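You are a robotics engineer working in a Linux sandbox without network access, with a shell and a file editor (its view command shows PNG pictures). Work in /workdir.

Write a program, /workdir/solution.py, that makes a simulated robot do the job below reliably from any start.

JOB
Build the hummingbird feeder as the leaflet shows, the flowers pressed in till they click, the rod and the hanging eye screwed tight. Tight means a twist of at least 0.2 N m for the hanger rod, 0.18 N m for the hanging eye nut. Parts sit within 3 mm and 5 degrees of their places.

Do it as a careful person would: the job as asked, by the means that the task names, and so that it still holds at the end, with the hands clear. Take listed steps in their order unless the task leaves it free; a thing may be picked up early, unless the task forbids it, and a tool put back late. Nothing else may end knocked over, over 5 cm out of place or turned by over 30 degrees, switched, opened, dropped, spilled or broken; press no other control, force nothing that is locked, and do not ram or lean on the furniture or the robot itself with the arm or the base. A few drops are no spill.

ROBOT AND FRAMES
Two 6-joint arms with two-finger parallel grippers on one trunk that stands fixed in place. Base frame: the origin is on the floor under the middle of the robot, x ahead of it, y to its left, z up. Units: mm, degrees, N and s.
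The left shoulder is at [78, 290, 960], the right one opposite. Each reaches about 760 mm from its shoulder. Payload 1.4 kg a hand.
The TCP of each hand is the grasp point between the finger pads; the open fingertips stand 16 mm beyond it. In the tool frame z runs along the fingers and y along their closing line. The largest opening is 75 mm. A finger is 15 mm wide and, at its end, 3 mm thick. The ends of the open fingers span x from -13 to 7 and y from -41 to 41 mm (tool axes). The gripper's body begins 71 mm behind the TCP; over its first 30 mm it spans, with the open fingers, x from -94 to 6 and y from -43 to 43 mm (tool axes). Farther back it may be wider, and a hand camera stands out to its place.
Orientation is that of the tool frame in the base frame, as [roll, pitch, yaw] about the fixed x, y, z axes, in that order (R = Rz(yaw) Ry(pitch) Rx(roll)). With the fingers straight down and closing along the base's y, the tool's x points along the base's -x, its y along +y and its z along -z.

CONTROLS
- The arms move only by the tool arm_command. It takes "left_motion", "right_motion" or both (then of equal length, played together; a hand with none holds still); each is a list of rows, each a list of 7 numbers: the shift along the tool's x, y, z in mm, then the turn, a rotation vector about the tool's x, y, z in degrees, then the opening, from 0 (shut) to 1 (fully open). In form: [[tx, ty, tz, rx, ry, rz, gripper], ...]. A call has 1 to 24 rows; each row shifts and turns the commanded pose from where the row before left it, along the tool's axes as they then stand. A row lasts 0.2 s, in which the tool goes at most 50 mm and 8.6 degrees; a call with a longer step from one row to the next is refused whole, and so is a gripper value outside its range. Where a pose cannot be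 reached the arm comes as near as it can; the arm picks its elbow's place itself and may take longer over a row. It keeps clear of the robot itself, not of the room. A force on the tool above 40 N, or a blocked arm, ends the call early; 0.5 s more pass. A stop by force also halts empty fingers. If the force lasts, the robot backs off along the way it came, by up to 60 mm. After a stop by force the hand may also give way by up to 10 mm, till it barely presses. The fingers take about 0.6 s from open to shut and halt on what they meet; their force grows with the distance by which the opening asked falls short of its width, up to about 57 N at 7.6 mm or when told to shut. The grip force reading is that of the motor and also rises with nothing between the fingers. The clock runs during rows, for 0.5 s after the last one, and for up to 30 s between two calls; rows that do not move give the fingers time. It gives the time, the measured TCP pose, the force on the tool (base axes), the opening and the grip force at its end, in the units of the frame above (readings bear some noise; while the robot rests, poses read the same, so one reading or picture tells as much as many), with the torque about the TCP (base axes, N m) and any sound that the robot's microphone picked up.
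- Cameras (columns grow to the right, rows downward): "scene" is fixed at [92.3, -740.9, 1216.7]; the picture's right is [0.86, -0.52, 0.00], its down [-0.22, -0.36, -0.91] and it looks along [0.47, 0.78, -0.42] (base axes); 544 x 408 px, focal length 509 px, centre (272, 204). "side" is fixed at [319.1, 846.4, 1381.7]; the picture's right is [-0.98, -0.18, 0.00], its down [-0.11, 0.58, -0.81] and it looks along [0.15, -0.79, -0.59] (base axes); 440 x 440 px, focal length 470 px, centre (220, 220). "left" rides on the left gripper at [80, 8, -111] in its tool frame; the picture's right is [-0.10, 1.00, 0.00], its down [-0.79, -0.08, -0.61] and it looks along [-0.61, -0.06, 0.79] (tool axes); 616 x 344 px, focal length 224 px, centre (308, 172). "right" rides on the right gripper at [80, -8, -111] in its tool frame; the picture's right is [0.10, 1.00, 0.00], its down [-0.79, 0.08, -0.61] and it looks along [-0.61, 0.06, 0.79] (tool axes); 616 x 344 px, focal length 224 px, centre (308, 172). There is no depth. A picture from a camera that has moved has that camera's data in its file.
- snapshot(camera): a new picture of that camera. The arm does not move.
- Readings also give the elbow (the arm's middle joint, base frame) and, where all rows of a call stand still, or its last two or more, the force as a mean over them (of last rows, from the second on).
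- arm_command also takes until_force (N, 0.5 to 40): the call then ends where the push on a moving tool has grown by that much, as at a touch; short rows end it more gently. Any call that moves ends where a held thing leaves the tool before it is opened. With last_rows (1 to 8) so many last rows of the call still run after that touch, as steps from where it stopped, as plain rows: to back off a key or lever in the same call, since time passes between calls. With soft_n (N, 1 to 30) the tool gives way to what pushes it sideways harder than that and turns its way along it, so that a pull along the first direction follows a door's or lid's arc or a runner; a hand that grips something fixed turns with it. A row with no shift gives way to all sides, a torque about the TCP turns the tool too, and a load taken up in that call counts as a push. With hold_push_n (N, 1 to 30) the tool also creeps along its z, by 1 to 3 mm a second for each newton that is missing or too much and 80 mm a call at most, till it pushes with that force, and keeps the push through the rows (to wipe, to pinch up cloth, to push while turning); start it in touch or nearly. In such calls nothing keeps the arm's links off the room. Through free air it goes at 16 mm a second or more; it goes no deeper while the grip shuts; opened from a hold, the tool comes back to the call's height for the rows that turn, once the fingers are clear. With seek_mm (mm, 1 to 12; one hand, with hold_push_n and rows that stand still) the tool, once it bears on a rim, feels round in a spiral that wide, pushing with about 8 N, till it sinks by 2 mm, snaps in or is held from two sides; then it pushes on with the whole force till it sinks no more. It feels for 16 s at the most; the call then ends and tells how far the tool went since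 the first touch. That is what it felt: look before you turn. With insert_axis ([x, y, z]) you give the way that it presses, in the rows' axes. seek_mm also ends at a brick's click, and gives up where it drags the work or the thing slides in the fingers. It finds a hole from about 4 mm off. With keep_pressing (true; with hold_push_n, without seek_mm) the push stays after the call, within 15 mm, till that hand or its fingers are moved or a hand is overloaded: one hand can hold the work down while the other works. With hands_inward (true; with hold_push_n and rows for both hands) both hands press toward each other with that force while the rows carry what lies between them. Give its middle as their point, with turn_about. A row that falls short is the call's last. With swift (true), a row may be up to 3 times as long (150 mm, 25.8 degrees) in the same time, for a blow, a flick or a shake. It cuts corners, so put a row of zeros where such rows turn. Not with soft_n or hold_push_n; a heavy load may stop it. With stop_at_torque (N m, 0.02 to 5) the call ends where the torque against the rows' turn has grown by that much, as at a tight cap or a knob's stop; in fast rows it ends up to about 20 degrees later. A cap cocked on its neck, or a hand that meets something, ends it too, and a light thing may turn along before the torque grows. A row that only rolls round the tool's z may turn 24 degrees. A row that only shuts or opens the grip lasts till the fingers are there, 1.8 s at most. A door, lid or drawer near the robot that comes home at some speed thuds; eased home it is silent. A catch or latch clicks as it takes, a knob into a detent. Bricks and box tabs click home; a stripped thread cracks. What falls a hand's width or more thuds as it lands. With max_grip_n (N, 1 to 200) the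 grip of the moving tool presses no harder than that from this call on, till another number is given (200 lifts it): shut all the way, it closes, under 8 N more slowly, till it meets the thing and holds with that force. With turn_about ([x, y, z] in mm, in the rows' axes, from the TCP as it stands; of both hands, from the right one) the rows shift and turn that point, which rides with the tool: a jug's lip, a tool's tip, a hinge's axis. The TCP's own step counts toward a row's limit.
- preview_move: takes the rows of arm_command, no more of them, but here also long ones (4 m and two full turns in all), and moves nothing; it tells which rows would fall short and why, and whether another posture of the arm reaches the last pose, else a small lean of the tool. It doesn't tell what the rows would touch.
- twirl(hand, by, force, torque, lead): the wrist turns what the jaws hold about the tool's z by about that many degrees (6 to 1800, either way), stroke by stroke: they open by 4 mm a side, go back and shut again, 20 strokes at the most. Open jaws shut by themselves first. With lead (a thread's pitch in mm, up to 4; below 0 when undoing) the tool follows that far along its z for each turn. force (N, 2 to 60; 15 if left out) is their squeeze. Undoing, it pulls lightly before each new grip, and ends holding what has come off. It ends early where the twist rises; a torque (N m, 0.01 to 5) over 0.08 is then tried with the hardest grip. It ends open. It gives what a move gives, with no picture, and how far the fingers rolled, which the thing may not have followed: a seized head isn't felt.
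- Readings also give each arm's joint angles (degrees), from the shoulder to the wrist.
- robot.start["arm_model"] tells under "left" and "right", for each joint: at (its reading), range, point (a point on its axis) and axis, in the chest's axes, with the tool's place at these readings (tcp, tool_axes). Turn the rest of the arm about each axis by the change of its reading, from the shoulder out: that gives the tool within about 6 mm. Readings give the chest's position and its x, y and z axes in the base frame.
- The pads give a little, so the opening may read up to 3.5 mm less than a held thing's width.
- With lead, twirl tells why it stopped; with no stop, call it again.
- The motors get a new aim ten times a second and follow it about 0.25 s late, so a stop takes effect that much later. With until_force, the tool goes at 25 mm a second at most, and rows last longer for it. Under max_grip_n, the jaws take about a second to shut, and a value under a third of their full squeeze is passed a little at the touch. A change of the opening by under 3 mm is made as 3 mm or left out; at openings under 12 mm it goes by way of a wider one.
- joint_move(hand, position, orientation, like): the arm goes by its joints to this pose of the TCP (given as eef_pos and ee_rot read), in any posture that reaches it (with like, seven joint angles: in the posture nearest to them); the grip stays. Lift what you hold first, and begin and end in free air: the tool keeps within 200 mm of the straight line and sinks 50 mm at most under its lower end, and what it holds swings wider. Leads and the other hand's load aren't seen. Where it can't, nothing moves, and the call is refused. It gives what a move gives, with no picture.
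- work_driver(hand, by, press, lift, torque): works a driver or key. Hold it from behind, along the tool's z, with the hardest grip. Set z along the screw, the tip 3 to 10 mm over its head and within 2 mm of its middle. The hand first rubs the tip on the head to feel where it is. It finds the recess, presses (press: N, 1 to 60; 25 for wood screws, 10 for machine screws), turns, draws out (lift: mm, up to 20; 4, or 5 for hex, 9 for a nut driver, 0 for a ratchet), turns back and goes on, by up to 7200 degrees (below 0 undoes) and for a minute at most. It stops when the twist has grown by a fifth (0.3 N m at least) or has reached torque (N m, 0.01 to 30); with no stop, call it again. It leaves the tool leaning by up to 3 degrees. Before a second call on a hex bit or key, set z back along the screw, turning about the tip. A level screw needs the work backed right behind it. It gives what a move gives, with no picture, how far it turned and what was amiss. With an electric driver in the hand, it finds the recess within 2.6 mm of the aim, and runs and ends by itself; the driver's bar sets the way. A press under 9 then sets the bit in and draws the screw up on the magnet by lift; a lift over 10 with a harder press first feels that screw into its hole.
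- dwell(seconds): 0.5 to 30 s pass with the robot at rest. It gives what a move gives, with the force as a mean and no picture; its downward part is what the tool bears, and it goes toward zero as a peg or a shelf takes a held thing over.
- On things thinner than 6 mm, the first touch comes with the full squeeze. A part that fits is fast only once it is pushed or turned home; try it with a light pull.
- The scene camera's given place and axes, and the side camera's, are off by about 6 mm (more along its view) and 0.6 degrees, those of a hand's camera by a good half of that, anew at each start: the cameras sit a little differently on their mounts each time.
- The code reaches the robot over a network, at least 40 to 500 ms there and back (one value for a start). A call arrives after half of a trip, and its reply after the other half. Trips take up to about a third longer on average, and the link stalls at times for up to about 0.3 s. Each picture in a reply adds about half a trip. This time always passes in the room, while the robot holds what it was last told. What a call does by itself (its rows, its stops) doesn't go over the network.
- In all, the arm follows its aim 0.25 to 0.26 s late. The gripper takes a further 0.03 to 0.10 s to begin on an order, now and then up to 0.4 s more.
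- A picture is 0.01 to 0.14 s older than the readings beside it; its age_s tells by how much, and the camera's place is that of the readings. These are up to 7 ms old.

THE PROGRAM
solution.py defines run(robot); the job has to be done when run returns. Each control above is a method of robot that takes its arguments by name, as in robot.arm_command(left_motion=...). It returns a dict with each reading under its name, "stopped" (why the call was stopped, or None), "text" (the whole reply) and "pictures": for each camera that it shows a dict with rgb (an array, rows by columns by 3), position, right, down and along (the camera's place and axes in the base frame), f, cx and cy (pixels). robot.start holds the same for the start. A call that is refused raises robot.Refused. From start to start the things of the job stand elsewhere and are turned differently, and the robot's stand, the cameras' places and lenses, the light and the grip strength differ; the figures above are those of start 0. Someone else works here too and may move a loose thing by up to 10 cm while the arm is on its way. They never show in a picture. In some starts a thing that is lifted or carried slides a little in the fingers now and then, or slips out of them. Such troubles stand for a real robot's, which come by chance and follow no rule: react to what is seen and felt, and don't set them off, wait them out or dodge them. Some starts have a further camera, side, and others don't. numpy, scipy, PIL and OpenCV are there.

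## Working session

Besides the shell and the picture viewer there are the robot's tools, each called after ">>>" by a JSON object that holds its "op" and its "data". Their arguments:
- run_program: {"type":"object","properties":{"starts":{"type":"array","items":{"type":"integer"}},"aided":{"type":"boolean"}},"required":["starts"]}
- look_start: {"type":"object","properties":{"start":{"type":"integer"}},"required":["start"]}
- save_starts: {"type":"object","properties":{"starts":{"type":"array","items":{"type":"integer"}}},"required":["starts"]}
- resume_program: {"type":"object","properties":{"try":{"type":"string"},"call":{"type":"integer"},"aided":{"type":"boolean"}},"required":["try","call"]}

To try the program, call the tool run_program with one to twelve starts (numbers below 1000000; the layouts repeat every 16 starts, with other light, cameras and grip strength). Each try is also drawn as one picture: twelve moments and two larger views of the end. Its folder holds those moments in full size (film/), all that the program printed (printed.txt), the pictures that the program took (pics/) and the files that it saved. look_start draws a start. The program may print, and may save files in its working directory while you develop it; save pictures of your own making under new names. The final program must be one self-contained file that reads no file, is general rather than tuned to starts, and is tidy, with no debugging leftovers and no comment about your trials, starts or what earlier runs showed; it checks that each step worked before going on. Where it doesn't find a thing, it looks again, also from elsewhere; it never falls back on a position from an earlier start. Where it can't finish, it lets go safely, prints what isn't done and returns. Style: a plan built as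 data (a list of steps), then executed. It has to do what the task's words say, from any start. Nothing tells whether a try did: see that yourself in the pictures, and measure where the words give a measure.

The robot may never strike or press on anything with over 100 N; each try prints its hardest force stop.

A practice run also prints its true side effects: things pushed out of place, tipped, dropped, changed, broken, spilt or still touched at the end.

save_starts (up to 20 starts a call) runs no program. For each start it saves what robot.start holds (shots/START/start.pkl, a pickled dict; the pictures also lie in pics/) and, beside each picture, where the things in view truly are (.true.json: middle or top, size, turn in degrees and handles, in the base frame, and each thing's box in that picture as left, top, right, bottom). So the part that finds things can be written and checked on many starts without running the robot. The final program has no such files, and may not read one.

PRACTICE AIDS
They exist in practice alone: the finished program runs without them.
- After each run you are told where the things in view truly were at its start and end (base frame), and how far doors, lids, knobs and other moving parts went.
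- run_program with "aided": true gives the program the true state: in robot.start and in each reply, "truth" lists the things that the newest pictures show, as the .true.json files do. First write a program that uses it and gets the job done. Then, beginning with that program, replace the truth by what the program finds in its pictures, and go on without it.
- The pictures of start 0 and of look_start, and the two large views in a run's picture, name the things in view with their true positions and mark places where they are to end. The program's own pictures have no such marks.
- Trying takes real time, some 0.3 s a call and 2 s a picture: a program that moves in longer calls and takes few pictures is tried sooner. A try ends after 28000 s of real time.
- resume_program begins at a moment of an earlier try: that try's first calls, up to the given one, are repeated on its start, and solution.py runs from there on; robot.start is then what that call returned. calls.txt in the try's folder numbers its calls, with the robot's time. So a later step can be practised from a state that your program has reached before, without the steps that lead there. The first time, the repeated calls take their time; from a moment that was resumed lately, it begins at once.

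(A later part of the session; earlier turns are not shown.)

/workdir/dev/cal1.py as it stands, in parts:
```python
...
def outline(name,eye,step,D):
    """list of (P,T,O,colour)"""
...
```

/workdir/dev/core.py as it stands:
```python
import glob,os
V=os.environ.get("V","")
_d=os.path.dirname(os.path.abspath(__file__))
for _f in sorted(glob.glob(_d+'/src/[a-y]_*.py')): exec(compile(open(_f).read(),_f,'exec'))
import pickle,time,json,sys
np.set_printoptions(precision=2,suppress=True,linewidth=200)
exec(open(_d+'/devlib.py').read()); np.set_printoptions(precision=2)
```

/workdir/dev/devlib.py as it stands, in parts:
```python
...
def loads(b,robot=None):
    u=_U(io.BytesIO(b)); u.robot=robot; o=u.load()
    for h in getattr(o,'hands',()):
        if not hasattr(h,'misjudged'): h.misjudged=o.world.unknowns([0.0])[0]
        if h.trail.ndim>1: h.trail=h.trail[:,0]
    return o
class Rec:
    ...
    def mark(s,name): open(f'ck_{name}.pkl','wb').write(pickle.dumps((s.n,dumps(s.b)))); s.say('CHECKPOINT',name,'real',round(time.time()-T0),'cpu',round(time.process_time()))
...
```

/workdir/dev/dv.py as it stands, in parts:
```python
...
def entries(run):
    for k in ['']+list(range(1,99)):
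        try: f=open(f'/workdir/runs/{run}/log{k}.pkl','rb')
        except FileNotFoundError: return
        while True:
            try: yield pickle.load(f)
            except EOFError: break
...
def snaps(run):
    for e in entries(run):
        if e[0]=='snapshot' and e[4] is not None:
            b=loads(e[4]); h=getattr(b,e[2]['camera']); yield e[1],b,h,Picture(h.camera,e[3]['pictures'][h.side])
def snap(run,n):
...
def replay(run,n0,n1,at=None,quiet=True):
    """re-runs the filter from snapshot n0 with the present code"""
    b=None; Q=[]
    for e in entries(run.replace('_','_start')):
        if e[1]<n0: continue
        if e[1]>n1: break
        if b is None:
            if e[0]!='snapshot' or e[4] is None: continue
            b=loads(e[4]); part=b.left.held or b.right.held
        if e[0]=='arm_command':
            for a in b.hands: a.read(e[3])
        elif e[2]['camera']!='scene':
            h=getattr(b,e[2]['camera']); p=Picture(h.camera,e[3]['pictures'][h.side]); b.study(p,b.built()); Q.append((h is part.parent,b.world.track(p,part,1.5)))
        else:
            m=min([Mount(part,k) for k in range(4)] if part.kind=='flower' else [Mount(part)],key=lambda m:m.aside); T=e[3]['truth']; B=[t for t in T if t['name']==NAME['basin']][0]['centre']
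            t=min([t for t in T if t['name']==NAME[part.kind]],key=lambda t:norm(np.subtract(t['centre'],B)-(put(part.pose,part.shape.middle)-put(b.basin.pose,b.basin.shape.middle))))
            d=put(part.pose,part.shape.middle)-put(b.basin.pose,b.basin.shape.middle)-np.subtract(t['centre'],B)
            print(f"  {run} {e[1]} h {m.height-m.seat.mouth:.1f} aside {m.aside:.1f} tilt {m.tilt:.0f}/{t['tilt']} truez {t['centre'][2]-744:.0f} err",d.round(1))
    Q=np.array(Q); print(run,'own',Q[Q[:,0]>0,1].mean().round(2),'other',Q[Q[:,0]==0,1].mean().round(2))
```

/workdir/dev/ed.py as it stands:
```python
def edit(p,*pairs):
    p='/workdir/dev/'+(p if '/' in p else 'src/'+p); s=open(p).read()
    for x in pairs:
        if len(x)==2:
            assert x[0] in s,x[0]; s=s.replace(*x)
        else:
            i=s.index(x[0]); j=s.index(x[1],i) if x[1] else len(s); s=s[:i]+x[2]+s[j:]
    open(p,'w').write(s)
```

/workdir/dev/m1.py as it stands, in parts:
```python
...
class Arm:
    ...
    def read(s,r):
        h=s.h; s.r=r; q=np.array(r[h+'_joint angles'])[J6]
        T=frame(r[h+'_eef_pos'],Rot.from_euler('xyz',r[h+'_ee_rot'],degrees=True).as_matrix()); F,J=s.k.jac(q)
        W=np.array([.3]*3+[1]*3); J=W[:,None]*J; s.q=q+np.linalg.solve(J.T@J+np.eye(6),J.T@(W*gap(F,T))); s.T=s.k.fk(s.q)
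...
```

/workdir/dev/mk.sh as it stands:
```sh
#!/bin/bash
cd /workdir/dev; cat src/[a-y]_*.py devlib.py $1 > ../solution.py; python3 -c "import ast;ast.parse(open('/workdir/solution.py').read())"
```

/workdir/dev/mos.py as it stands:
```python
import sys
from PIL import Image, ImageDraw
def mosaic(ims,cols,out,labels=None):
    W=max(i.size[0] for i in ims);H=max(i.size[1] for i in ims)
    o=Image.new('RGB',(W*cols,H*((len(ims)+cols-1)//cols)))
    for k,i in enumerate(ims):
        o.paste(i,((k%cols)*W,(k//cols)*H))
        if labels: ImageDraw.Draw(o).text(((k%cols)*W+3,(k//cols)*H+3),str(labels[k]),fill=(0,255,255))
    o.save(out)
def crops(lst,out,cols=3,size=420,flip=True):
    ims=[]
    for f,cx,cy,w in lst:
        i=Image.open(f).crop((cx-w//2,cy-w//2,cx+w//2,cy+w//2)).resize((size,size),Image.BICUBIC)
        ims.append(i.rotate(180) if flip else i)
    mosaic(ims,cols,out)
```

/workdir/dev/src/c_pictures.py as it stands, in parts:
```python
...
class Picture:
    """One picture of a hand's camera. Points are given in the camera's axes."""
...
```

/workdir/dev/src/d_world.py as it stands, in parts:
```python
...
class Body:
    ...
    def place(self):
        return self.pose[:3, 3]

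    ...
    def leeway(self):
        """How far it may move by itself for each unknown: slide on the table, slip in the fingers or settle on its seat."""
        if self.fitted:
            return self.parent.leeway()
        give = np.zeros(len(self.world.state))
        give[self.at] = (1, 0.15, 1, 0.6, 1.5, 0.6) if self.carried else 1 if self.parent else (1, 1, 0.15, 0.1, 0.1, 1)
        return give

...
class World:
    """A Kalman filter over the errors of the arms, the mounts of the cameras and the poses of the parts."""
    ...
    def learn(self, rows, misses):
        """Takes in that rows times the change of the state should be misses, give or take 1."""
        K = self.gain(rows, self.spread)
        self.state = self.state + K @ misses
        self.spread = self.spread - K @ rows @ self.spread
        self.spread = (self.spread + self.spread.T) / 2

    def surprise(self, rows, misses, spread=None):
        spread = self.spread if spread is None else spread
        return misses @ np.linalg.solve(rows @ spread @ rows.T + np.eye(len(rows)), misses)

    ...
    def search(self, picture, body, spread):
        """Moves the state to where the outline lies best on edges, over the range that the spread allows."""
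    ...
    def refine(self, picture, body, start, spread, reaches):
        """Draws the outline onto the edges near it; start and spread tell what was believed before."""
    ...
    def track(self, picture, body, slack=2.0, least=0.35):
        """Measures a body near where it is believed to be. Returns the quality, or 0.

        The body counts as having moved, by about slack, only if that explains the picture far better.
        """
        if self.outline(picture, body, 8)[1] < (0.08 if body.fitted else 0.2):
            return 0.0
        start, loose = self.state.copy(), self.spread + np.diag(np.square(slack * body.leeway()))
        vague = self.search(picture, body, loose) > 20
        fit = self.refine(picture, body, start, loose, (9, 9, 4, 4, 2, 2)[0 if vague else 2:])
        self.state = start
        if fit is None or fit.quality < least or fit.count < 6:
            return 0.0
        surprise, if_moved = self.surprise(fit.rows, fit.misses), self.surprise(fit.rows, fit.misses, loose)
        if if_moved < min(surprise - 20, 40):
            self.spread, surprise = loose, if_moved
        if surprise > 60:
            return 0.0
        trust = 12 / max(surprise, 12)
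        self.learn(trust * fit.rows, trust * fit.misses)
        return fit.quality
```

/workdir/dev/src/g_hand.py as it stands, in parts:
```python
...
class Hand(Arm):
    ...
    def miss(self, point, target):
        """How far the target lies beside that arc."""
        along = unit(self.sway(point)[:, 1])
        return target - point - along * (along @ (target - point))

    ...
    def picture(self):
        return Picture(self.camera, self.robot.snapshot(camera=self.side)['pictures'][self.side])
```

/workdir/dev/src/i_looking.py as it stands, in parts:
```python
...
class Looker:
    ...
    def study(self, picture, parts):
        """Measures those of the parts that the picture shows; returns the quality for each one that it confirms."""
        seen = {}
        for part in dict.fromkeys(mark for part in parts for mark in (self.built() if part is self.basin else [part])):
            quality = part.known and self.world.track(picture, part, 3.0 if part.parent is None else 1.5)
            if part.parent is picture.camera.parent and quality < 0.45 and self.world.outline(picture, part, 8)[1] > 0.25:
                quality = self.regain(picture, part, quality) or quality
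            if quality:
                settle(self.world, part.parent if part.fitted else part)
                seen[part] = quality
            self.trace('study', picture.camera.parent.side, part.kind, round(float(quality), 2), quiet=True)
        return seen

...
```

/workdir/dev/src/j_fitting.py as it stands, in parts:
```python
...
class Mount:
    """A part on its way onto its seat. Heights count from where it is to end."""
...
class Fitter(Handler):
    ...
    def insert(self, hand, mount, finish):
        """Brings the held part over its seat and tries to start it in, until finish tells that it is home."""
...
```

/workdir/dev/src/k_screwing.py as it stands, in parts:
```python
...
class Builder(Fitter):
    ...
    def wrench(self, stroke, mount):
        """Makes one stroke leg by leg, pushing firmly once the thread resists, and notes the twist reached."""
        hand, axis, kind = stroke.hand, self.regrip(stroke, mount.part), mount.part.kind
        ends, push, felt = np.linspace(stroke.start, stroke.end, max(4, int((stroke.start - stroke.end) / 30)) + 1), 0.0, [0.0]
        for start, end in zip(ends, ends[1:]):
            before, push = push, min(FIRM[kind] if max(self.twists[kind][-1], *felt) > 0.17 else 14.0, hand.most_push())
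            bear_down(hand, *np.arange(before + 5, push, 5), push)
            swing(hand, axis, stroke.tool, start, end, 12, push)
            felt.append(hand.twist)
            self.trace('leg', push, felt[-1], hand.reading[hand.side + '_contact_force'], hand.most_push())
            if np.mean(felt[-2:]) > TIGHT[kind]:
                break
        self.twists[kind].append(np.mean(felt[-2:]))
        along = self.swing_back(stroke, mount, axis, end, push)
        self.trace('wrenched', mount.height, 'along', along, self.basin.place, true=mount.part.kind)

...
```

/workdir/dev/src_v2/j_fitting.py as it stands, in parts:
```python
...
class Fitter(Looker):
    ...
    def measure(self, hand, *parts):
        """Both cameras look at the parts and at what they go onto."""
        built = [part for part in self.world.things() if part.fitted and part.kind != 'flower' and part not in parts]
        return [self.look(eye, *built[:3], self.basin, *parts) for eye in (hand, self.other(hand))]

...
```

View /tmp/c.png

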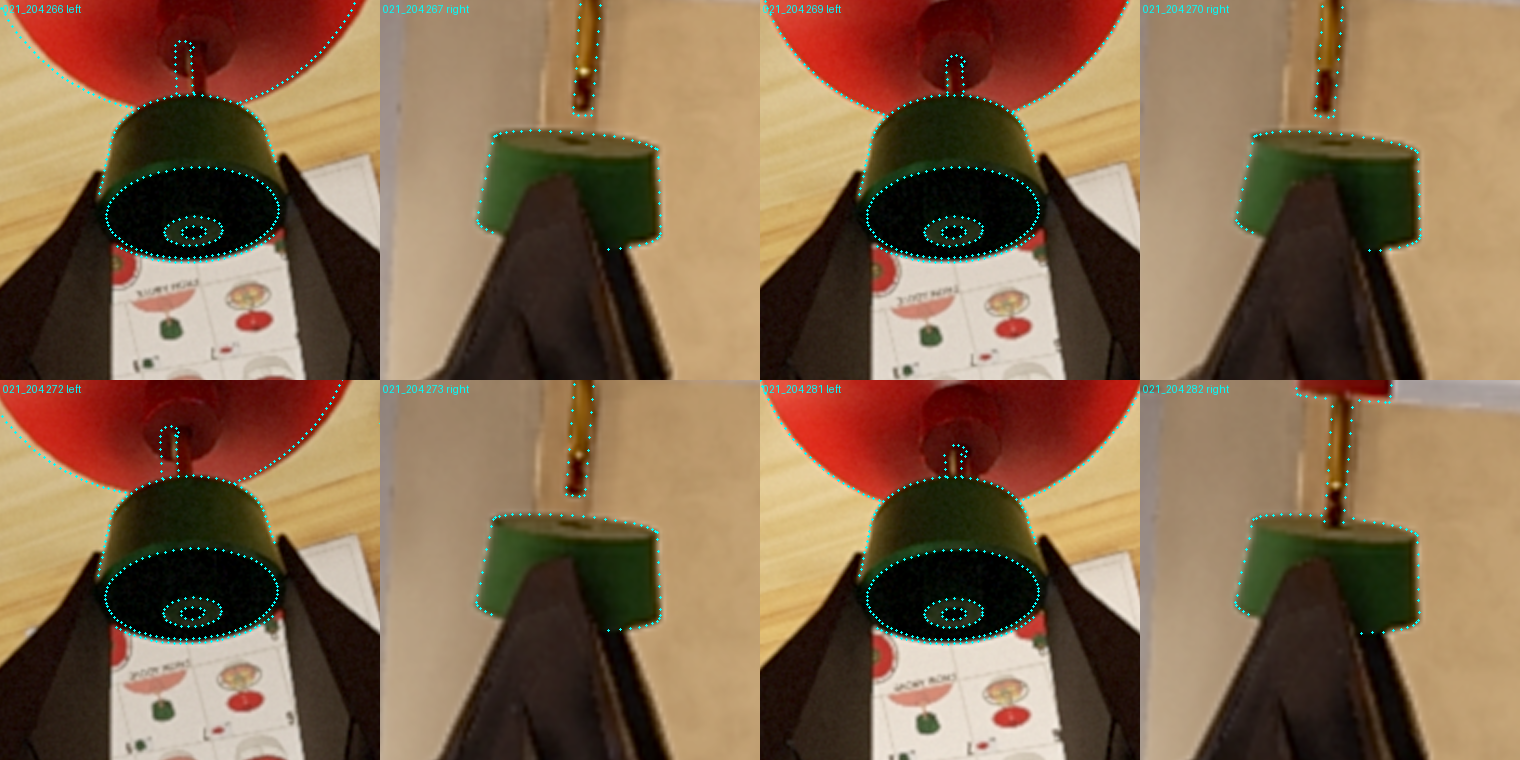

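```bash
cd /workdir/dev; cat > /tmp/s.py <<'E'
import sys; sys.path.insert(0,'/workdir/dev')
from dv import *
run,n0,n1=sys.argv[1].replace('_','_start'),int(sys.argv[2]),int(sys.argv[3])
def track(self, picture, body, slack=2.0, least=0.35):
    if self.outline(picture, body, 8)[1] < (0.08 if body.fitted else 0.2): return 0.0
    start, loose = self.state.copy(), self.spread + np.diag(np.square(slack * body.leeway()))
    vague = self.search(picture, body, loose) > 20
    fit = self.refine(picture, body, start, loose, (9, 9, 4, 4, 2, 2)[0 if vague else 2:])
    self.state = start
    if fit is None or fit.quality < least or fit.count < 6: print('    ',picture.camera.parent.side,body.kind,'nofit',fit and round(fit.quality,2)); return 0.0
    surprise, if_moved = self.surprise(fit.rows, fit.misses), self.surprise(fit.rows, fit.misses, loose)
    s0=surprise
    if if_moved < min(surprise - 20, 40): self.spread, surprise = loose, if_moved
    if surprise<=60:
        trust = 12 / max(surprise, 12); self.learn(trust * fit.rows, trust * fit.misses)
    print('    ',picture.camera.parent.side,body.kind,'q',round(fit.quality,2),'surprise',round(s0),'if moved',round(if_moved),'miss',hand.miss(m.point,m.mouth).round(1),'basin',b.basin.place.round(1))
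    return fit.quality
World.track=track
b=None; P=[]
for e in entries(run):
    if e[1]<n0: continue
    if e[1]>n1: break
    if b is None:
        if e[0]!='snapshot' or e[4] is None: continue
        b=loads(e[4]); part=b.left.held or b.right.held; hand=part.parent; m=Mount(part)
    if e[0]=='arm_command':
        q=hand.q.copy()
        for a in b.hands: a.read(e[3])
        print(e[1],'move dq',(hand.q-q).round(2).tolist(),'q',hand.q.round(),'miss',hand.miss(m.point,m.mouth).round(1),'force',e[3][hand.side+'_contact_force'])
    else:
        h=getattr(b,e[2]['camera']); P.append(Picture(h.camera,e[3]['pictures'][h.side])); print(e[1],'pic',h.side,'age',e[3]['pictures'][h.side].get('age_s'))
        if len(P)==2: b.measure(hand,part,P); P=[]
E
python3 /tmp/s.py 021_204 263 279
```

```text
263 pic left age 0.036
264 pic right age 0.049
     left roof q 0.98 surprise 3 if moved 1 miss [0.8 4.2 0. ] basin [471.1 182.  742.8]
     left rod q 0.5 surprise 81 if moved 8 miss [-0.5  0.2  0. ] basin [470.  178.5 742.8]
     right ring q 0.81 surprise 2 if moved 2 miss [-0.9  0.4  0. ] basin [469.8 178.9 742.7]
     right roof q 0.88 surprise 1 if moved 1 miss [-0.6  0.3  0. ] basin [470.1 179.  742.7]
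     right cover q 0.84 surprise 4 if moved 2 miss [-0.5  0.3  0. ] basin [470.3 179.1 742.6]
     right rod q 0.67 surprise 19 if moved 17 miss [-0.5  0.3  0. ] basin [470.4 179.1 742.6]
     left cup q 0.69 surprise 1 if moved 1 miss [-0.4  0.3  0. ] basin [470.4 179.1 742.6]
     right cup q 0.87 surprise 4 if moved 2 miss [-1.3  0.6  0. ] basin [469.8 179.4 742.6]
265 move dq [-0.03, -0.29, 2.46, -2.27, 0.3, 0.09] q [17. 23. 78. 57. 91. -4.] miss [-1.2 -0.6  0. ] force [4.0, -1.7, 1.1]
266 pic left age 0.029
267 pic right age 0.052
     left roof q 1.0 surprise 86 if moved 11 miss [0.7 3.9 0. ] basin [471.5 183.6 742.7]
     left rod q 0.58 surprise 78 if moved 7 miss [-0.7 -0.   0. ] basin [470.2 180.2 742.7]
     right ring q 0.87 surprise 0 if moved 0 miss [-0.9  0.1  0. ] basin [469.9 180.2 742.6]
     right roof q 0.88 surprise 1 if moved 1 miss [-0.7 -0.   0. ] basin [470.1 180.3 742.5]
     right cover q 0.88 surprise 2 if moved 0 miss [-0.7 -0.   0. ] basin [470.2 180.4 742.5]
     right rod q 0.65 surprise 11 if moved 9 miss [-0.5 -0.   0. ] basin [470.2 180.5 742.5]
     left cup q 0.68 surprise 0 if moved 0 miss [-0.5 -0.   0. ] basin [470.2 180.5 742.5]
     right cup q 0.87 surprise 6 if moved 1 miss [-0.9  0.1  0. ] basin [470.2 180.6 742.5]
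268 move dq [0.03, -0.49, 0.71, 0.52, 0.18, 0.0] q [17. 23. 78. 57. 91. -4.] miss [ 4.1 -1.8 -0.1] force [2.5, -1.1, 0.5]
269 pic left age 0.056
270 pic right age 0.036
     left roof q 0.99 surprise 60 if moved 7 miss [ 5.4  1.7 -0.1] basin [471.3 183.7 742.6]
     left rod nofit 0.54
     right ring q 0.87 surprise 14 if moved 4 miss [ 5.6  1.3 -0.2] basin [471.2 182.9 742.3]
     right roof q 0.92 surprise 4 if moved 2 miss [ 5.6  1.1 -0.2] basin [471.3 182.9 742.2]
     right cover q 0.85 surprise 2 if moved 1 miss [ 5.6  1.1 -0.2] basin [471.2 182.7 742.2]
     right rod q 0.65 surprise 11 if moved 10 miss [ 5.7  1.2 -0.2] basin [471.2 182.7 742.1]
     left cup q 0.69 surprise 1 if moved 1 miss [ 5.7  1.2 -0.2] basin [471.2 182.7 742.2]
     right cup q 0.86 surprise 4 if moved 1 miss [ 5.5  1.3 -0.2] basin [471.3 182.7 742.2]
271 move dq [-0.05, -0.06, 0.11, -1.02, 0.93, -0.2] q [17. 22. 79. 56. 92. -4.] miss [ 0.6 -1.2 -0. ] force [3.4, -0.8, 1.3]
272 pic left age 0.046
273 pic right age 0.035
     left roof q 1.0 surprise 4 if moved 1 miss [ 0.9 -0.5 -0. ] basin [471.4 182.9 742.2]
     left rod q 0.64 surprise 99 if moved 8 miss [-0.7 -4.5 -0. ] basin [470.1 179.7 742.2]
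     right ring q 0.86 surprise 5 if moved 2 miss [-0.8 -4.4 -0. ] basin [470.3 180.4 742.4]
     right roof q 0.9 surprise 2 if moved 1 miss [-0.8 -4.3 -0. ] basin [470.3 180.4 742.5]
     right cover q 0.85 surprise 4 if moved 1 miss [-0.8 -4.3 -0. ] basin [470.3 180.7 742.6]
     right rod q 0.66 surprise 14 if moved 12 miss [-0.7 -4.3 -0. ] basin [470.4 180.8 742.6]
     left cup q 0.69 surprise 2 if moved 2 miss [-0.7 -4.3 -0. ] basin [470.3 180.8 742.6]
     right cup q 0.86 surprise 3 if moved 1 miss [-0.8 -4.3 -0. ] basin [470.4 180.7 742.6]
274 move dq [0.01, -0.08, 0.19, -0.45, -1.01, 0.01] q [17. 22. 79. 56. 91. -4.] miss [-1.1 -0.9  0. ] force [3.3, -1.7, 1.3]
275 pic left age 0.025
276 pic right age 0.048
     left roof q 1.0 surprise 23 if moved 5 miss [-0.7 -0.1  0. ] basin [470.6 181.2 742.6]
     left rod q 0.55 surprise 20 if moved 2 miss [-1.  -0.9  0. ] basin [470.6 181.1 742.6]
     right ring q 0.87 surprise 1 if moved 0 miss [-1.  -0.9  0. ] basin [470.5 181.1 742.6]
     right roof q 0.9 surprise 0 if moved 0 miss [-1.  -0.9  0. ] basin [470.5 181.1 742.6]
     right cover q 0.89 surprise 3 if moved 1 miss [-1.  -0.9  0. ] basin [470.5 181.1 742.6]
     right rod q 0.69 surprise 11 if moved 9 miss [-1.  -0.8  0. ] basin [470.5 181.1 742.5]
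     left cup q 0.68 surprise 2 if moved 2 miss [-1.  -0.9  0. ] basin [470.5 181.1 742.5]
     right cup q 0.86 surprise 2 if moved 1 miss [-1.  -0.8  0. ] basin [470.5 181.1 742.5]
277 move dq [-0.02, -0.05, -0.02, 0.25, -0.41, 1.09] q [17. 22. 79. 56. 90. -3.] miss [ 0.6  0.8 -0. ] force [2.3, -1.0, 0.2]
278 pic left age 0.024
279 pic right age 0.057
     left roof q 0.99 surprise 17 if moved 4 miss [ 0.8  1.5 -0. ] basin [470.6 181.4 742.6]
     left rod q 0.59 surprise 29 if moved 3 miss [-0.  -0.4 -0. ] basin [469.8 179.7 742.6]
     right ring q 0.87 surprise 3 if moved 1 miss [ 0.  -0.3 -0. ] basin [470.1 180.2 742.7]
     right roof q 0.85 surprise 2 if moved 1 miss [ 0.1 -0.3 -0. ] basin [470.1 180.2 742.8]
     right cover q 0.86 surprise 3 if moved 1 miss [ 0.1 -0.3 -0. ] basin [470.2 180.4 742.8]
     right rod q 0.71 surprise 15 if moved 13 miss [ 0.2 -0.3 -0. ] basin [470.2 180.4 742.8]
     left cup q 0.69 surprise 3 if moved 2 miss [ 0.2 -0.3 -0. ] basin [470.2 180.5 742.8]
     right cup q 0.87 surprise 4 if moved 3 miss [ 0.  -0.2 -0. ] basin [470.3 180.5 742.8]
```

```bash
cd /workdir/dev; python3 ev.py base2; python3 - <<'E'
from ed import edit
edit('i_looking.py',("""        \"\"\"Measures those of the parts that the picture shows; returns the quality for each one that it confirms.\"\"\"
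""","""        \"\"\"Measures those of the parts that the picture shows; returns the quality for each one that it confirms.

        Once one mounted part fits well, the others have to agree with it.
        \"\"\"
"""),("""            quality = part.known and self.world.track(picture, part, 3.0 if part.parent is None else 1.5)
""","""            anchored = part.fitted and any(mark.fitted and fit > 0.7 for mark, fit in seen.items())
            slack, gate = (0, 25) if anchored else (3.0 if part.parent is None else 1.5, 60)
            quality = part.known and self.world.track(picture, part, slack, gate=gate)
"""))
edit('d_world.py',("def track(self, picture, body, slack=2.0, least=0.35):","def track(self, picture, body, slack=2.0, least=0.35, gate=60):"),
("""        The body counts as having moved, by about slack, only if that explains the picture far better.
""","""        The body counts as having moved, by about slack, only if that explains the picture far better.
        A fit that is more surprising than the gate is dropped.
"""),("if surprise > 60:","if surprise > gate:"))
E
python3 ev.py anch; sed -i 's/slack=2.0, least=0.35):/slack=2.0, least=0.35, gate=60):/; s/if surprise<=60/if surprise<=gate/' /tmp/s.py; python3 /tmp/s.py 021_204 263 330 | grep -v 'pic\|right r[io][no][gf]\|cover' | cut -c1-120 | head -90
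```

```text
base2 cover  n 12 mean 0.68 med 0.60 worst [1.2 1.2 0.9 0.8] zsd 0.45 tilt 0.6 q own 0.78 other 0.90
base2 ring   n 12 mean 0.94 med 0.81 worst [1.7 1.6 1.5 1.4] zsd 0.35 tilt 0.3 q own 0.74 other 0.80
base2 flower n 48 mean 0.86 med 0.68 worst [3.3 2.8 2.2 1.9] zsd 0.81 tilt 2.2 q own 0.82 other 0.62
base2 rod    n 12 mean 1.16 med 1.17 worst [2.1 1.9 1.7 1.5] zsd 0.44 tilt 0.6 q own 0.82 other 0.75
base2 roof   n 13 mean 1.18 med 0.83 worst [4.1 2.5 1.6 1.3] zsd 0.65 tilt 0.4 q own 0.87 other 0.94
base2 cup    n 12 mean 0.67 med 0.68 worst [1.2 1.1 1.  0.9] zsd 0.37 tilt 0.6 q own 0.71 other 0.88
base2 nut    n 10 mean 1.08 med 0.87 worst [1.9 1.7 1.6 1.6] zsd 0.62 tilt 2.0 q own 0.68 other 0.78
anch cover  n 12 mean 0.68 med 0.60 worst [1.2 1.2 0.9 0.8] zsd 0.45 tilt 0.6 q own 0.78 other 0.90
anch ring   n 12 mean 0.94 med 0.81 worst [1.7 1.6 1.5 1.4] zsd 0.35 tilt 0.3 q own 0.74 other 0.80
anch flower n 48 mean 0.85 med 0.72 worst [3.2 2.8 1.8 1.7] zsd 0.90 tilt 2.1 q own 0.82 other 0.63
anch rod    n 12 mean 1.19 med 1.21 worst [2.2 1.9 1.6 1.5] zsd 0.45 tilt 0.6 q own 0.82 other 0.75
anch roof   n 13 mean 1.22 med 0.92 worst [4.  2.2 1.7 1.6] zsd 0.62 tilt 0.4 q own 0.87 other 0.94
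anch cup    n 12 mean 0.59 med 0.46 worst [1.3 1.1 0.9 0.8] zsd 0.42 tilt 0.7 q own 0.71 other 0.88
anch nut    n 10 mean 1.71 med 1.17 worst [6.7 1.9 1.6 1.6] zsd 1.57 tilt 8.1 q own 0.67 other 0.77
     left roof q 0.98 surprise 3 if moved 1 miss [0.8 4.2 0. ] basin [471.1 182.  742.8]
     left rod q 0.46 surprise 9 if moved 9 miss [0.8 4.2 0. ] basin [471.1 181.9 742.8]
     right rod q 0.62 surprise 11 if moved 11 miss [0.7 4.2 0. ] basin [471.2 182.  742.7]
     left cup q 0.69 surprise 1 if moved 1 miss [0.8 4.3 0. ] basin [471.2 182.  742.7]
     right cup q 0.87 surprise 4 if moved 2 miss [0.6 4.4 0. ] basin [471.2 182.  742.7]
265 move dq [-0.03, -0.29, 2.46, -2.27, 0.3, 0.09] q [17. 23. 78. 57. 91. -4.] miss [0.6 3.2 0. ] force [4.0, -1.7, 1.1]
     left roof q 1.0 surprise 11 if moved 2 miss [1.  3.6 0. ] basin [471.2 182.1 742.7]
     left rod q 0.56 surprise 2 if moved 2 miss [1.  3.7 0. ] basin [471.2 182.1 742.7]
     right rod q 0.65 surprise 5 if moved 5 miss [1.  3.7 0. ] basin [471.2 182.1 742.7]
     left cup q 0.68 surprise 0 if moved 0 miss [1.  3.6 0. ] basin [471.2 182.1 742.7]
     right cup q 0.86 surprise 6 if moved 2 miss [0.7 3.8 0. ] basin [471.2 182.1 742.7]
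268 move dq [0.03, -0.49, 0.71, 0.52, 0.18, 0.0] q [17. 23. 78. 57. 91. -4.] miss [ 5.7  1.9 -0.2] force [2.5, -1.1, 0.5
     left roof q 1.0 surprise 2 if moved 1 miss [ 5.7  1.9 -0.2] basin [471.2 182.1 742.7]
     left rod nofit 0.61
     right rod q 0.56 surprise 7 if moved 7 miss [ 5.8  1.9 -0.2] basin [471.2 182.1 742.7]
     left cup q 0.69 surprise 2 if moved 1 miss [ 5.8  1.9 -0.2] basin [471.2 182.1 742.7]
     right cup q 0.86 surprise 5 if moved 2 miss [ 5.5  2.  -0.1] basin [471.2 182.1 742.7]
271 move dq [-0.05, -0.06, 0.11, -1.02, 0.93, -0.2] q [17. 22. 79. 56. 92. -4.] miss [ 0.6 -0.4 -0. ] force [3.4, -0.8, 
     left roof q 1.0 surprise 3 if moved 1 miss [ 0.8 -0.  -0. ] basin [471.2 182.1 742.7]
     left rod q 0.65 surprise 6 if moved 6 miss [ 0.8 -0.1 -0. ] basin [471.2 182.1 742.7]
     right rod q 0.66 surprise 9 if moved 9 miss [ 0.8 -0.1 -0. ] basin [471.2 182.1 742.7]
     left cup q 0.69 surprise 3 if moved 2 miss [ 0.8 -0.1 -0. ] basin [471.2 182.1 742.7]
     right cup q 0.87 surprise 3 if moved 1 miss [ 0.7 -0.  -0. ] basin [471.2 182.1 742.7]
274 move dq [0.01, -0.08, 0.19, -0.45, -1.01, 0.01] q [17. 22. 79. 56. 91. -4.] miss [0.5 3.3 0. ] force [3.3, -1.7, 1.3
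     left roof q 0.99 surprise 2 if moved 1 miss [0.5 3.  0. ] basin [471.2 182.1 742.7]
     left rod q 0.61 surprise 7 if moved 7 miss [0.4 3.  0. ] basin [471.2 182.1 742.7]
     right rod q 0.65 surprise 6 if moved 6 miss [0.5 3.  0. ] basin [471.2 182.1 742.7]
     left cup q 0.68 surprise 2 if moved 2 miss [0.5 2.9 0. ] basin [471.2 182.1 742.7]
     right cup q 0.86 surprise 3 if moved 1 miss [0.4 3.  0. ] basin [471.2 182.1 742.7]
277 move dq [-0.02, -0.05, -0.02, 0.25, -0.41, 1.09] q [17. 22. 79. 56. 90. -3.] miss [ 2.1  4.7 -0. ] force [2.3, -1.0,
     left roof q 1.0 surprise 2 if moved 1 miss [ 1.9  4.5 -0. ] basin [471.2 182.1 742.7]
     left rod q 0.56 surprise 7 if moved 7 miss [ 1.9  4.4 -0. ] basin [471.2 182.1 742.7]
     right rod q 0.69 surprise 9 if moved 9 miss [ 1.9  4.4 -0. ] basin [471.2 182.1 742.7]
     left cup q 0.69 surprise 3 if moved 3 miss [ 1.9  4.4 -0. ] basin [471.2 182.1 742.7]
     right cup q 0.87 surprise 3 if moved 1 miss [ 1.8  4.5 -0. ] basin [471.2 182.1 742.7]
280 move dq [0.02, 1.38, 0.04, 0.06, 0.04, -0.01] q [17. 24. 79. 56. 90. -3.] miss [ 2.   4.3 -0. ] force [-0.2, -0.1, 4
     left roof q 1.0 surprise 2 if moved 1 miss [ 2.   4.4 -0. ] basin [471.2 182.1 742.7]
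     left rod nofit None
     right rod q 0.67 surprise 10 if moved 10 miss [ 2.1  4.4 -0. ] basin [471.2 182.1 742.7]
     left cup q 0.7 surprise 1 if moved 1 miss [ 2.1  4.4 -0. ] basin [471.2 182.1 742.7]
     right cup q 0.85 surprise 9 if moved 3 miss [ 2.   4.4 -0. ] basin [471.2 182.1 742.7]
283 move dq [-0.01, 0.02, -0.03, 0.04, -0.04, -0.01] q [17. 24. 79. 56. 90. -3.] miss [ 2.1  4.4 -0. ] force [-3.6, 0.5,
     left roof q 0.99 surprise 1 if moved 1 miss [ 2.1  4.4 -0. ] basin [471.2 182.1 742.7]
     left rod nofit None
     right rod q 0.73 surprise 11 if moved 11 miss [ 2.1  4.4 -0. ] basin [471.2 182.1 742.7]
     left cup q 0.69 surprise 2 if moved 2 miss [ 2.1  4.4 -0. ] basin [471.2 182.1 742.7]
     right cup q 0.85 surprise 5 if moved 4 miss [ 2.1  4.4 -0. ] basin [471.2 182.1 742.7]
286 move dq [-0.02, 0.28, -1.78, 1.86, 0.02, 0.04] q [17. 24. 77. 58. 90. -3.] miss [ 3.1  4.  -0.1] force [-4.1, 0.8, -
287 move dq [0.33, -1.4, 1.33, -1.63, 1.55, 0.27] q [17. 23. 78. 56. 92. -3.] miss [ 0.9  2.1 -0. ] force [4.0, -0.7, 1.
     left roof q 0.99 surprise 5 if moved 2 miss [ 0.8  1.  -0. ] basin [471.2 182.1 742.7]
     left rod nofit 0.45
     right rod q 0.64 surprise 9 if moved 9 miss [ 0.9  1.  -0. ] basin [471.2 182.1 742.6]
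     left cup q 0.68 surprise 3 if moved 2 miss [ 0.9  1.  -0. ] basin [471.2 182.1 742.6]
     right cup q 0.8 surprise 10 if moved 5 miss [ 0.5  1.1 -0. ] basin [471.2 182.1 742.6]
290 move dq [-0.01, -0.0, 0.3, -0.38, -1.05, -0.0] q [17. 23. 79. 56. 91. -3.] miss [1.2 4.6 0. ] force [4.1, -0.5, 0.7]
     left roof q 1.0 surprise 5 if moved 1 miss [1.  3.8 0. ] basin [471.2 182.1 742.6]
     left rod nofit 0.52
     right rod q 0.71 surprise 8 if moved 8 miss [1.  3.8 0. ] basin [471.2 182.1 742.6]
     left cup q 0.69 surprise 3 if moved 3 miss [1.  3.8 0. ] basin [471.2 182.1 742.6]
     right cup q 0.86 surprise 4 if moved 1 miss [1.  3.8 0. ] basin [471.2 182.1 742.6]
293 move dq [0.01, -0.07, 0.05, 0.34, -0.13, 1.25] q [17. 23. 79. 56. 91. -2.] miss [ 3.2  4.9 -0.1] force [2.8, -0.3, 0
     left roof q 1.0 surprise 1 if moved 1 miss [ 3.1  4.8 -0.1] basin [471.2 182.1 742.6]
     left rod q 0.54 surprise 7 if moved 7 miss [ 3.1  4.6 -0.1] basin [471.2 182.1 742.6]
     right rod q 0.71 surprise 8 if moved 8 miss [ 3.1  4.6 -0.1] basin [471.2 182.  742.6]
     left cup q 0.69 surprise 4 if moved 4 miss [ 3.1  4.6 -0.1] basin [471.2 182.  742.6]
     right cup q 0.86 surprise 4 if moved 1 miss [ 3.   4.7 -0. ] basin [471.2 182.  742.6]
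296 move dq [-0.0, -0.02, 0.01, -0.08, -0.08, -0.15] q [17. 23. 79. 56. 91. -2.] miss [ 2.7  4.9 -0. ] force [2.2, -1.2,
     left roof q 1.0 surprise 2 if moved 1 miss [ 2.8  4.9 -0. ] basin [471.2 182.  742.6]
     left rod q 0.64 surprise 4 if moved 4 miss [ 2.8  4.9 -0. ] basin [471.2 182.  742.6]
     right rod q 0.74 surprise 11 if moved 11 miss [ 2.9  4.8 -0. ] basin [471.2 182.  742.5]
     left cup q 0.68 surprise 3 if moved 2 miss [ 2.9  4.8 -0. ] basin [471.2 182.  742.5]
     right cup q 0.85 surprise 3 if moved 1 miss [ 2.8  4.9 -0. ] basin [471.2 182.  742.5]
299 move dq [0.04, -0.02, 0.04, -0.54, 0.0, -0.7] q [17. 22. 79. 56. 91. -3.] miss [0.6 5.2 0. ] force [3.4, -0.9, 0.3]
     left roof q 1.0 surprise 0 if moved 0 miss [0.6 5.2 0. ] basin [471.2 182.  742.5]
     left rod q 0.62 surprise 3 if moved 3 miss [0.5 5.1 0. ] basin [471.2 182.  742.5]
     right rod q 0.68 surprise 10 if moved 10 miss [0.6 5.1 0. ] basin [471.3 182.  742.5]
     left cup q 0.69 surprise 3 if moved 2 miss [0.6 5.1 0. ] basin [471.3 182.  742.5]
     right cup q 0.84 surprise 4 if moved 1 miss [0.4 5.2 0. ] basin [471.3 182.  742.5]
302 move dq [0.04, -0.01, -0.01, 0.16, -0.01, -0.51] q [17. 22. 79. 56. 90. -3.] miss [1.  4.9 0. ] force [2.3, -0.4, 1.
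     left roof q 1.0 surprise 1 if moved 0 miss [1.  4.8 0. ] basin [471.3 182.  742.5]
     left rod nofit 0.45
     right rod q 0.7 surprise 8 if moved 8 miss [1.1 4.8 0. ] basin [471.3 182.  742.5]
     left cup q 0.69 surprise 3 if moved 3 miss [1.1 4.8 0. ] basin [471.3 182.  742.5]
     right cup q 0.85 surprise 2 if moved 1 miss [1.  4.9 0. ] basin [471.3 182.  742.5]
305 move dq [0.02, 1.35, -0.02, 0.2, 0.02, -0.1] q [17. 24. 79. 56. 91. -3.] miss [ 1.7  4.6 -0. ] force [-1.5, 1.0, 3.0
     left roof q 1.0 surprise 2 if moved 1 miss [ 1.5  4.7 -0. ] basin [471.3 182.  742.5]
     left rod nofit None
     right rod q 0.71 surprise 6 if moved 6 miss [ 1.6  4.7 -0. ] basin [471.3 182.  742.5]
     left cup q 0.7 surprise 2 if moved 1 miss [ 1.6  4.7 -0. ] basin [471.3 182.  742.5]
     right cup q 0.87 surprise 9 if moved 2 miss [ 1.7  4.7 -0. ] basin [471.3 182.  742.5]
```

```bash
cd /workdir/dev; ls; wc -l src/*.py; cat ev.py; ls ../runs | tail -30
```

```text
an1.py
an3.py
an4.py
cache
cal0.py
cal1.py
cal2.py
cal3.py
cal3r.py
cal4.py
cal5.py
core.py
devlib.py
dv.py
e1.py
e2.py
e3.py
e4.py
e5.py
e6.py
e7.py
e8.py
e9.py
ed.py
ep.py
ev.py
fake.py
fe.py
fing.py
fk.sh
fs.py
ft.py
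fv.py
id.pkl
id1.py
id2.py
id3.py
jd.py
kin0.py
layouts.pkl
lg
m1.py
mc.py
mk.sh
mos.py
nutdata.py
nuts.py
nuttest.py
rp.py
show2.py
src
src_v2
src_v3
src_v3b
src_v3c
src_v4
src_v5
src_v5a
src_v6
t1.py
t2.py
t3.py
t4.py
t_a.py
v0.py
x1.py
x2.py
x3.py
x4.py
xlib.py
   152 src/a_geometry.py
   144 src/b_shapes.py
   168 src/c_pictures.py
   247 src/d_world.py
   137 src/e_arm.py
   167 src/f_finding.py
   289 src/g_hand.py
   140 src/h_grasps.py
   265 src/i_looking.py
   440 src/j_fitting.py
   193 src/k_screwing.py
    45 src/l_plan.py
  2387 total
"""replays the episodes with the present filter; python3 ev.py tag [glob]"""
import sys,os
os.environ['OMP_NUM_THREADS']=os.environ['OPENBLAS_NUM_THREADS']='1'
from dv import *
import core

from multiprocessing import Pool
def one(f):
    ep=pickle.load(open(f,'rb')); b=loads(ep['pre']); part=b.left.held or b.right.held; hand=part.parent; out=[]; E=ep['E']; Q=[]; touched=False
    Looker.trace=lambda s,*a,**k: Q.append((a[1]==hand.side,a[3])) if a[0]=='study' and a[2]==part.kind else None
    i=0
    while i<len(E):
        e=E[i]; i+=1
        if e[0]=='read':
            for a in b.hands: a.read(e[2])
        elif e[0]=='pic':
            P=[Picture(getattr(b,e[2]).camera,e[3])]
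            if i<len(E) and E[i][0]=='pic':
                P.append(Picture(getattr(b,E[i][2]).camera,E[i][3])); i+=1; it=iter(P)
                for x in b.hands: x.picture=lambda: next(it)
                contact=e[1] in ep['contact']
                if (contact or touched) and hasattr(b,'jostle'): b.jostle(part)
                touched=contact
                try: b.measure(hand,part)
                except Trouble: pass
            else: b.study(P[0],[part])
        else:
            T=e[2]; g=lambda k:[t for t in T if t['name']==NAME[k]]
            if not g('basin') or not g(part.kind): continue
            m=min([Mount(part,k) for k in range(4)] if part.kind=='flower' else [Mount(part)],key=lambda m:m.aside)
            seat=np.array(g('basin')[0]['centre'],float)
            if part.kind=='flower':
                if not g('cover'): continue
                c=g('cover')[0]; ports=np.array(c['centre'])+44*around(c['yaw']+90*np.arange(4)); seat=ports[norm((ports-(m.pose()[:3,3]-b.basin.place+seat))[:,:2]).argmin()]
            t=min(g(part.kind),key=lambda t:norm((t['centre']-seat)[:2])); M=m.pose(); M=M@spin(-heading(M[:3,0]))
            d=put(inv(M)@part.pose,part.shape.middle)
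            out.append((os.path.basename(f)[:-4],e[1],*(d-(t['centre']-seat))[:2],d[2]-(t['centre'][2]-744),m.tilt-t['tilt']))
    return out,[(part.kind,*q) for q in Q]
if __name__=='__main__':
    F=sorted(glob.glob('cache/ep/'+(sys.argv[2] if len(sys.argv)>2 else '*')+'.pkl'))
    R=Pool(2).map(one,F,1); pickle.dump(R,open(f'cache/ev_{sys.argv[1]}.pkl','wb'))
    for k in ('cover','ring','flower','rod','roof','cup','nut'):
        X=[np.array([r[2:] for r in o]) for o,_ in R if o and o[0][0].endswith(k)]
        if not X: continue
        e=np.array([np.sqrt((x[:,:2]**2).sum(1).mean()) for x in X]); Q=np.array([q[1:] for _,qs in R for q in qs if q[0]==k],float); A=np.vstack(X)
        print(f"{sys.argv[1]} {k:6s} n{len(X):3d} mean {e.mean():.2f} med {np.median(e):.2f} worst",np.sort(e)[::-1][:4].round(1),f"zsd {A[:,2].std():.2f} tilt {np.sqrt((A[:,3]**2).mean()):.1f} q own {Q[Q[:,0]>0,1].mean():.2f} other {Q[Q[:,0]==0,1].mean():.2f}")
019_start56
019_start57
019_start58
019_start60
019_start61
019_start62
020_start64
020_start65
020_start66
020_start67
020_start69
020_start70
020_start71
020_start73
020_start75
020_start77
020_start78
020_start79
021_start200
021_start201
021_start202
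021_start203
021_start204
021_start205
021_start206
021_start207
021_start208
021_start209
021_start210
021_start211
```

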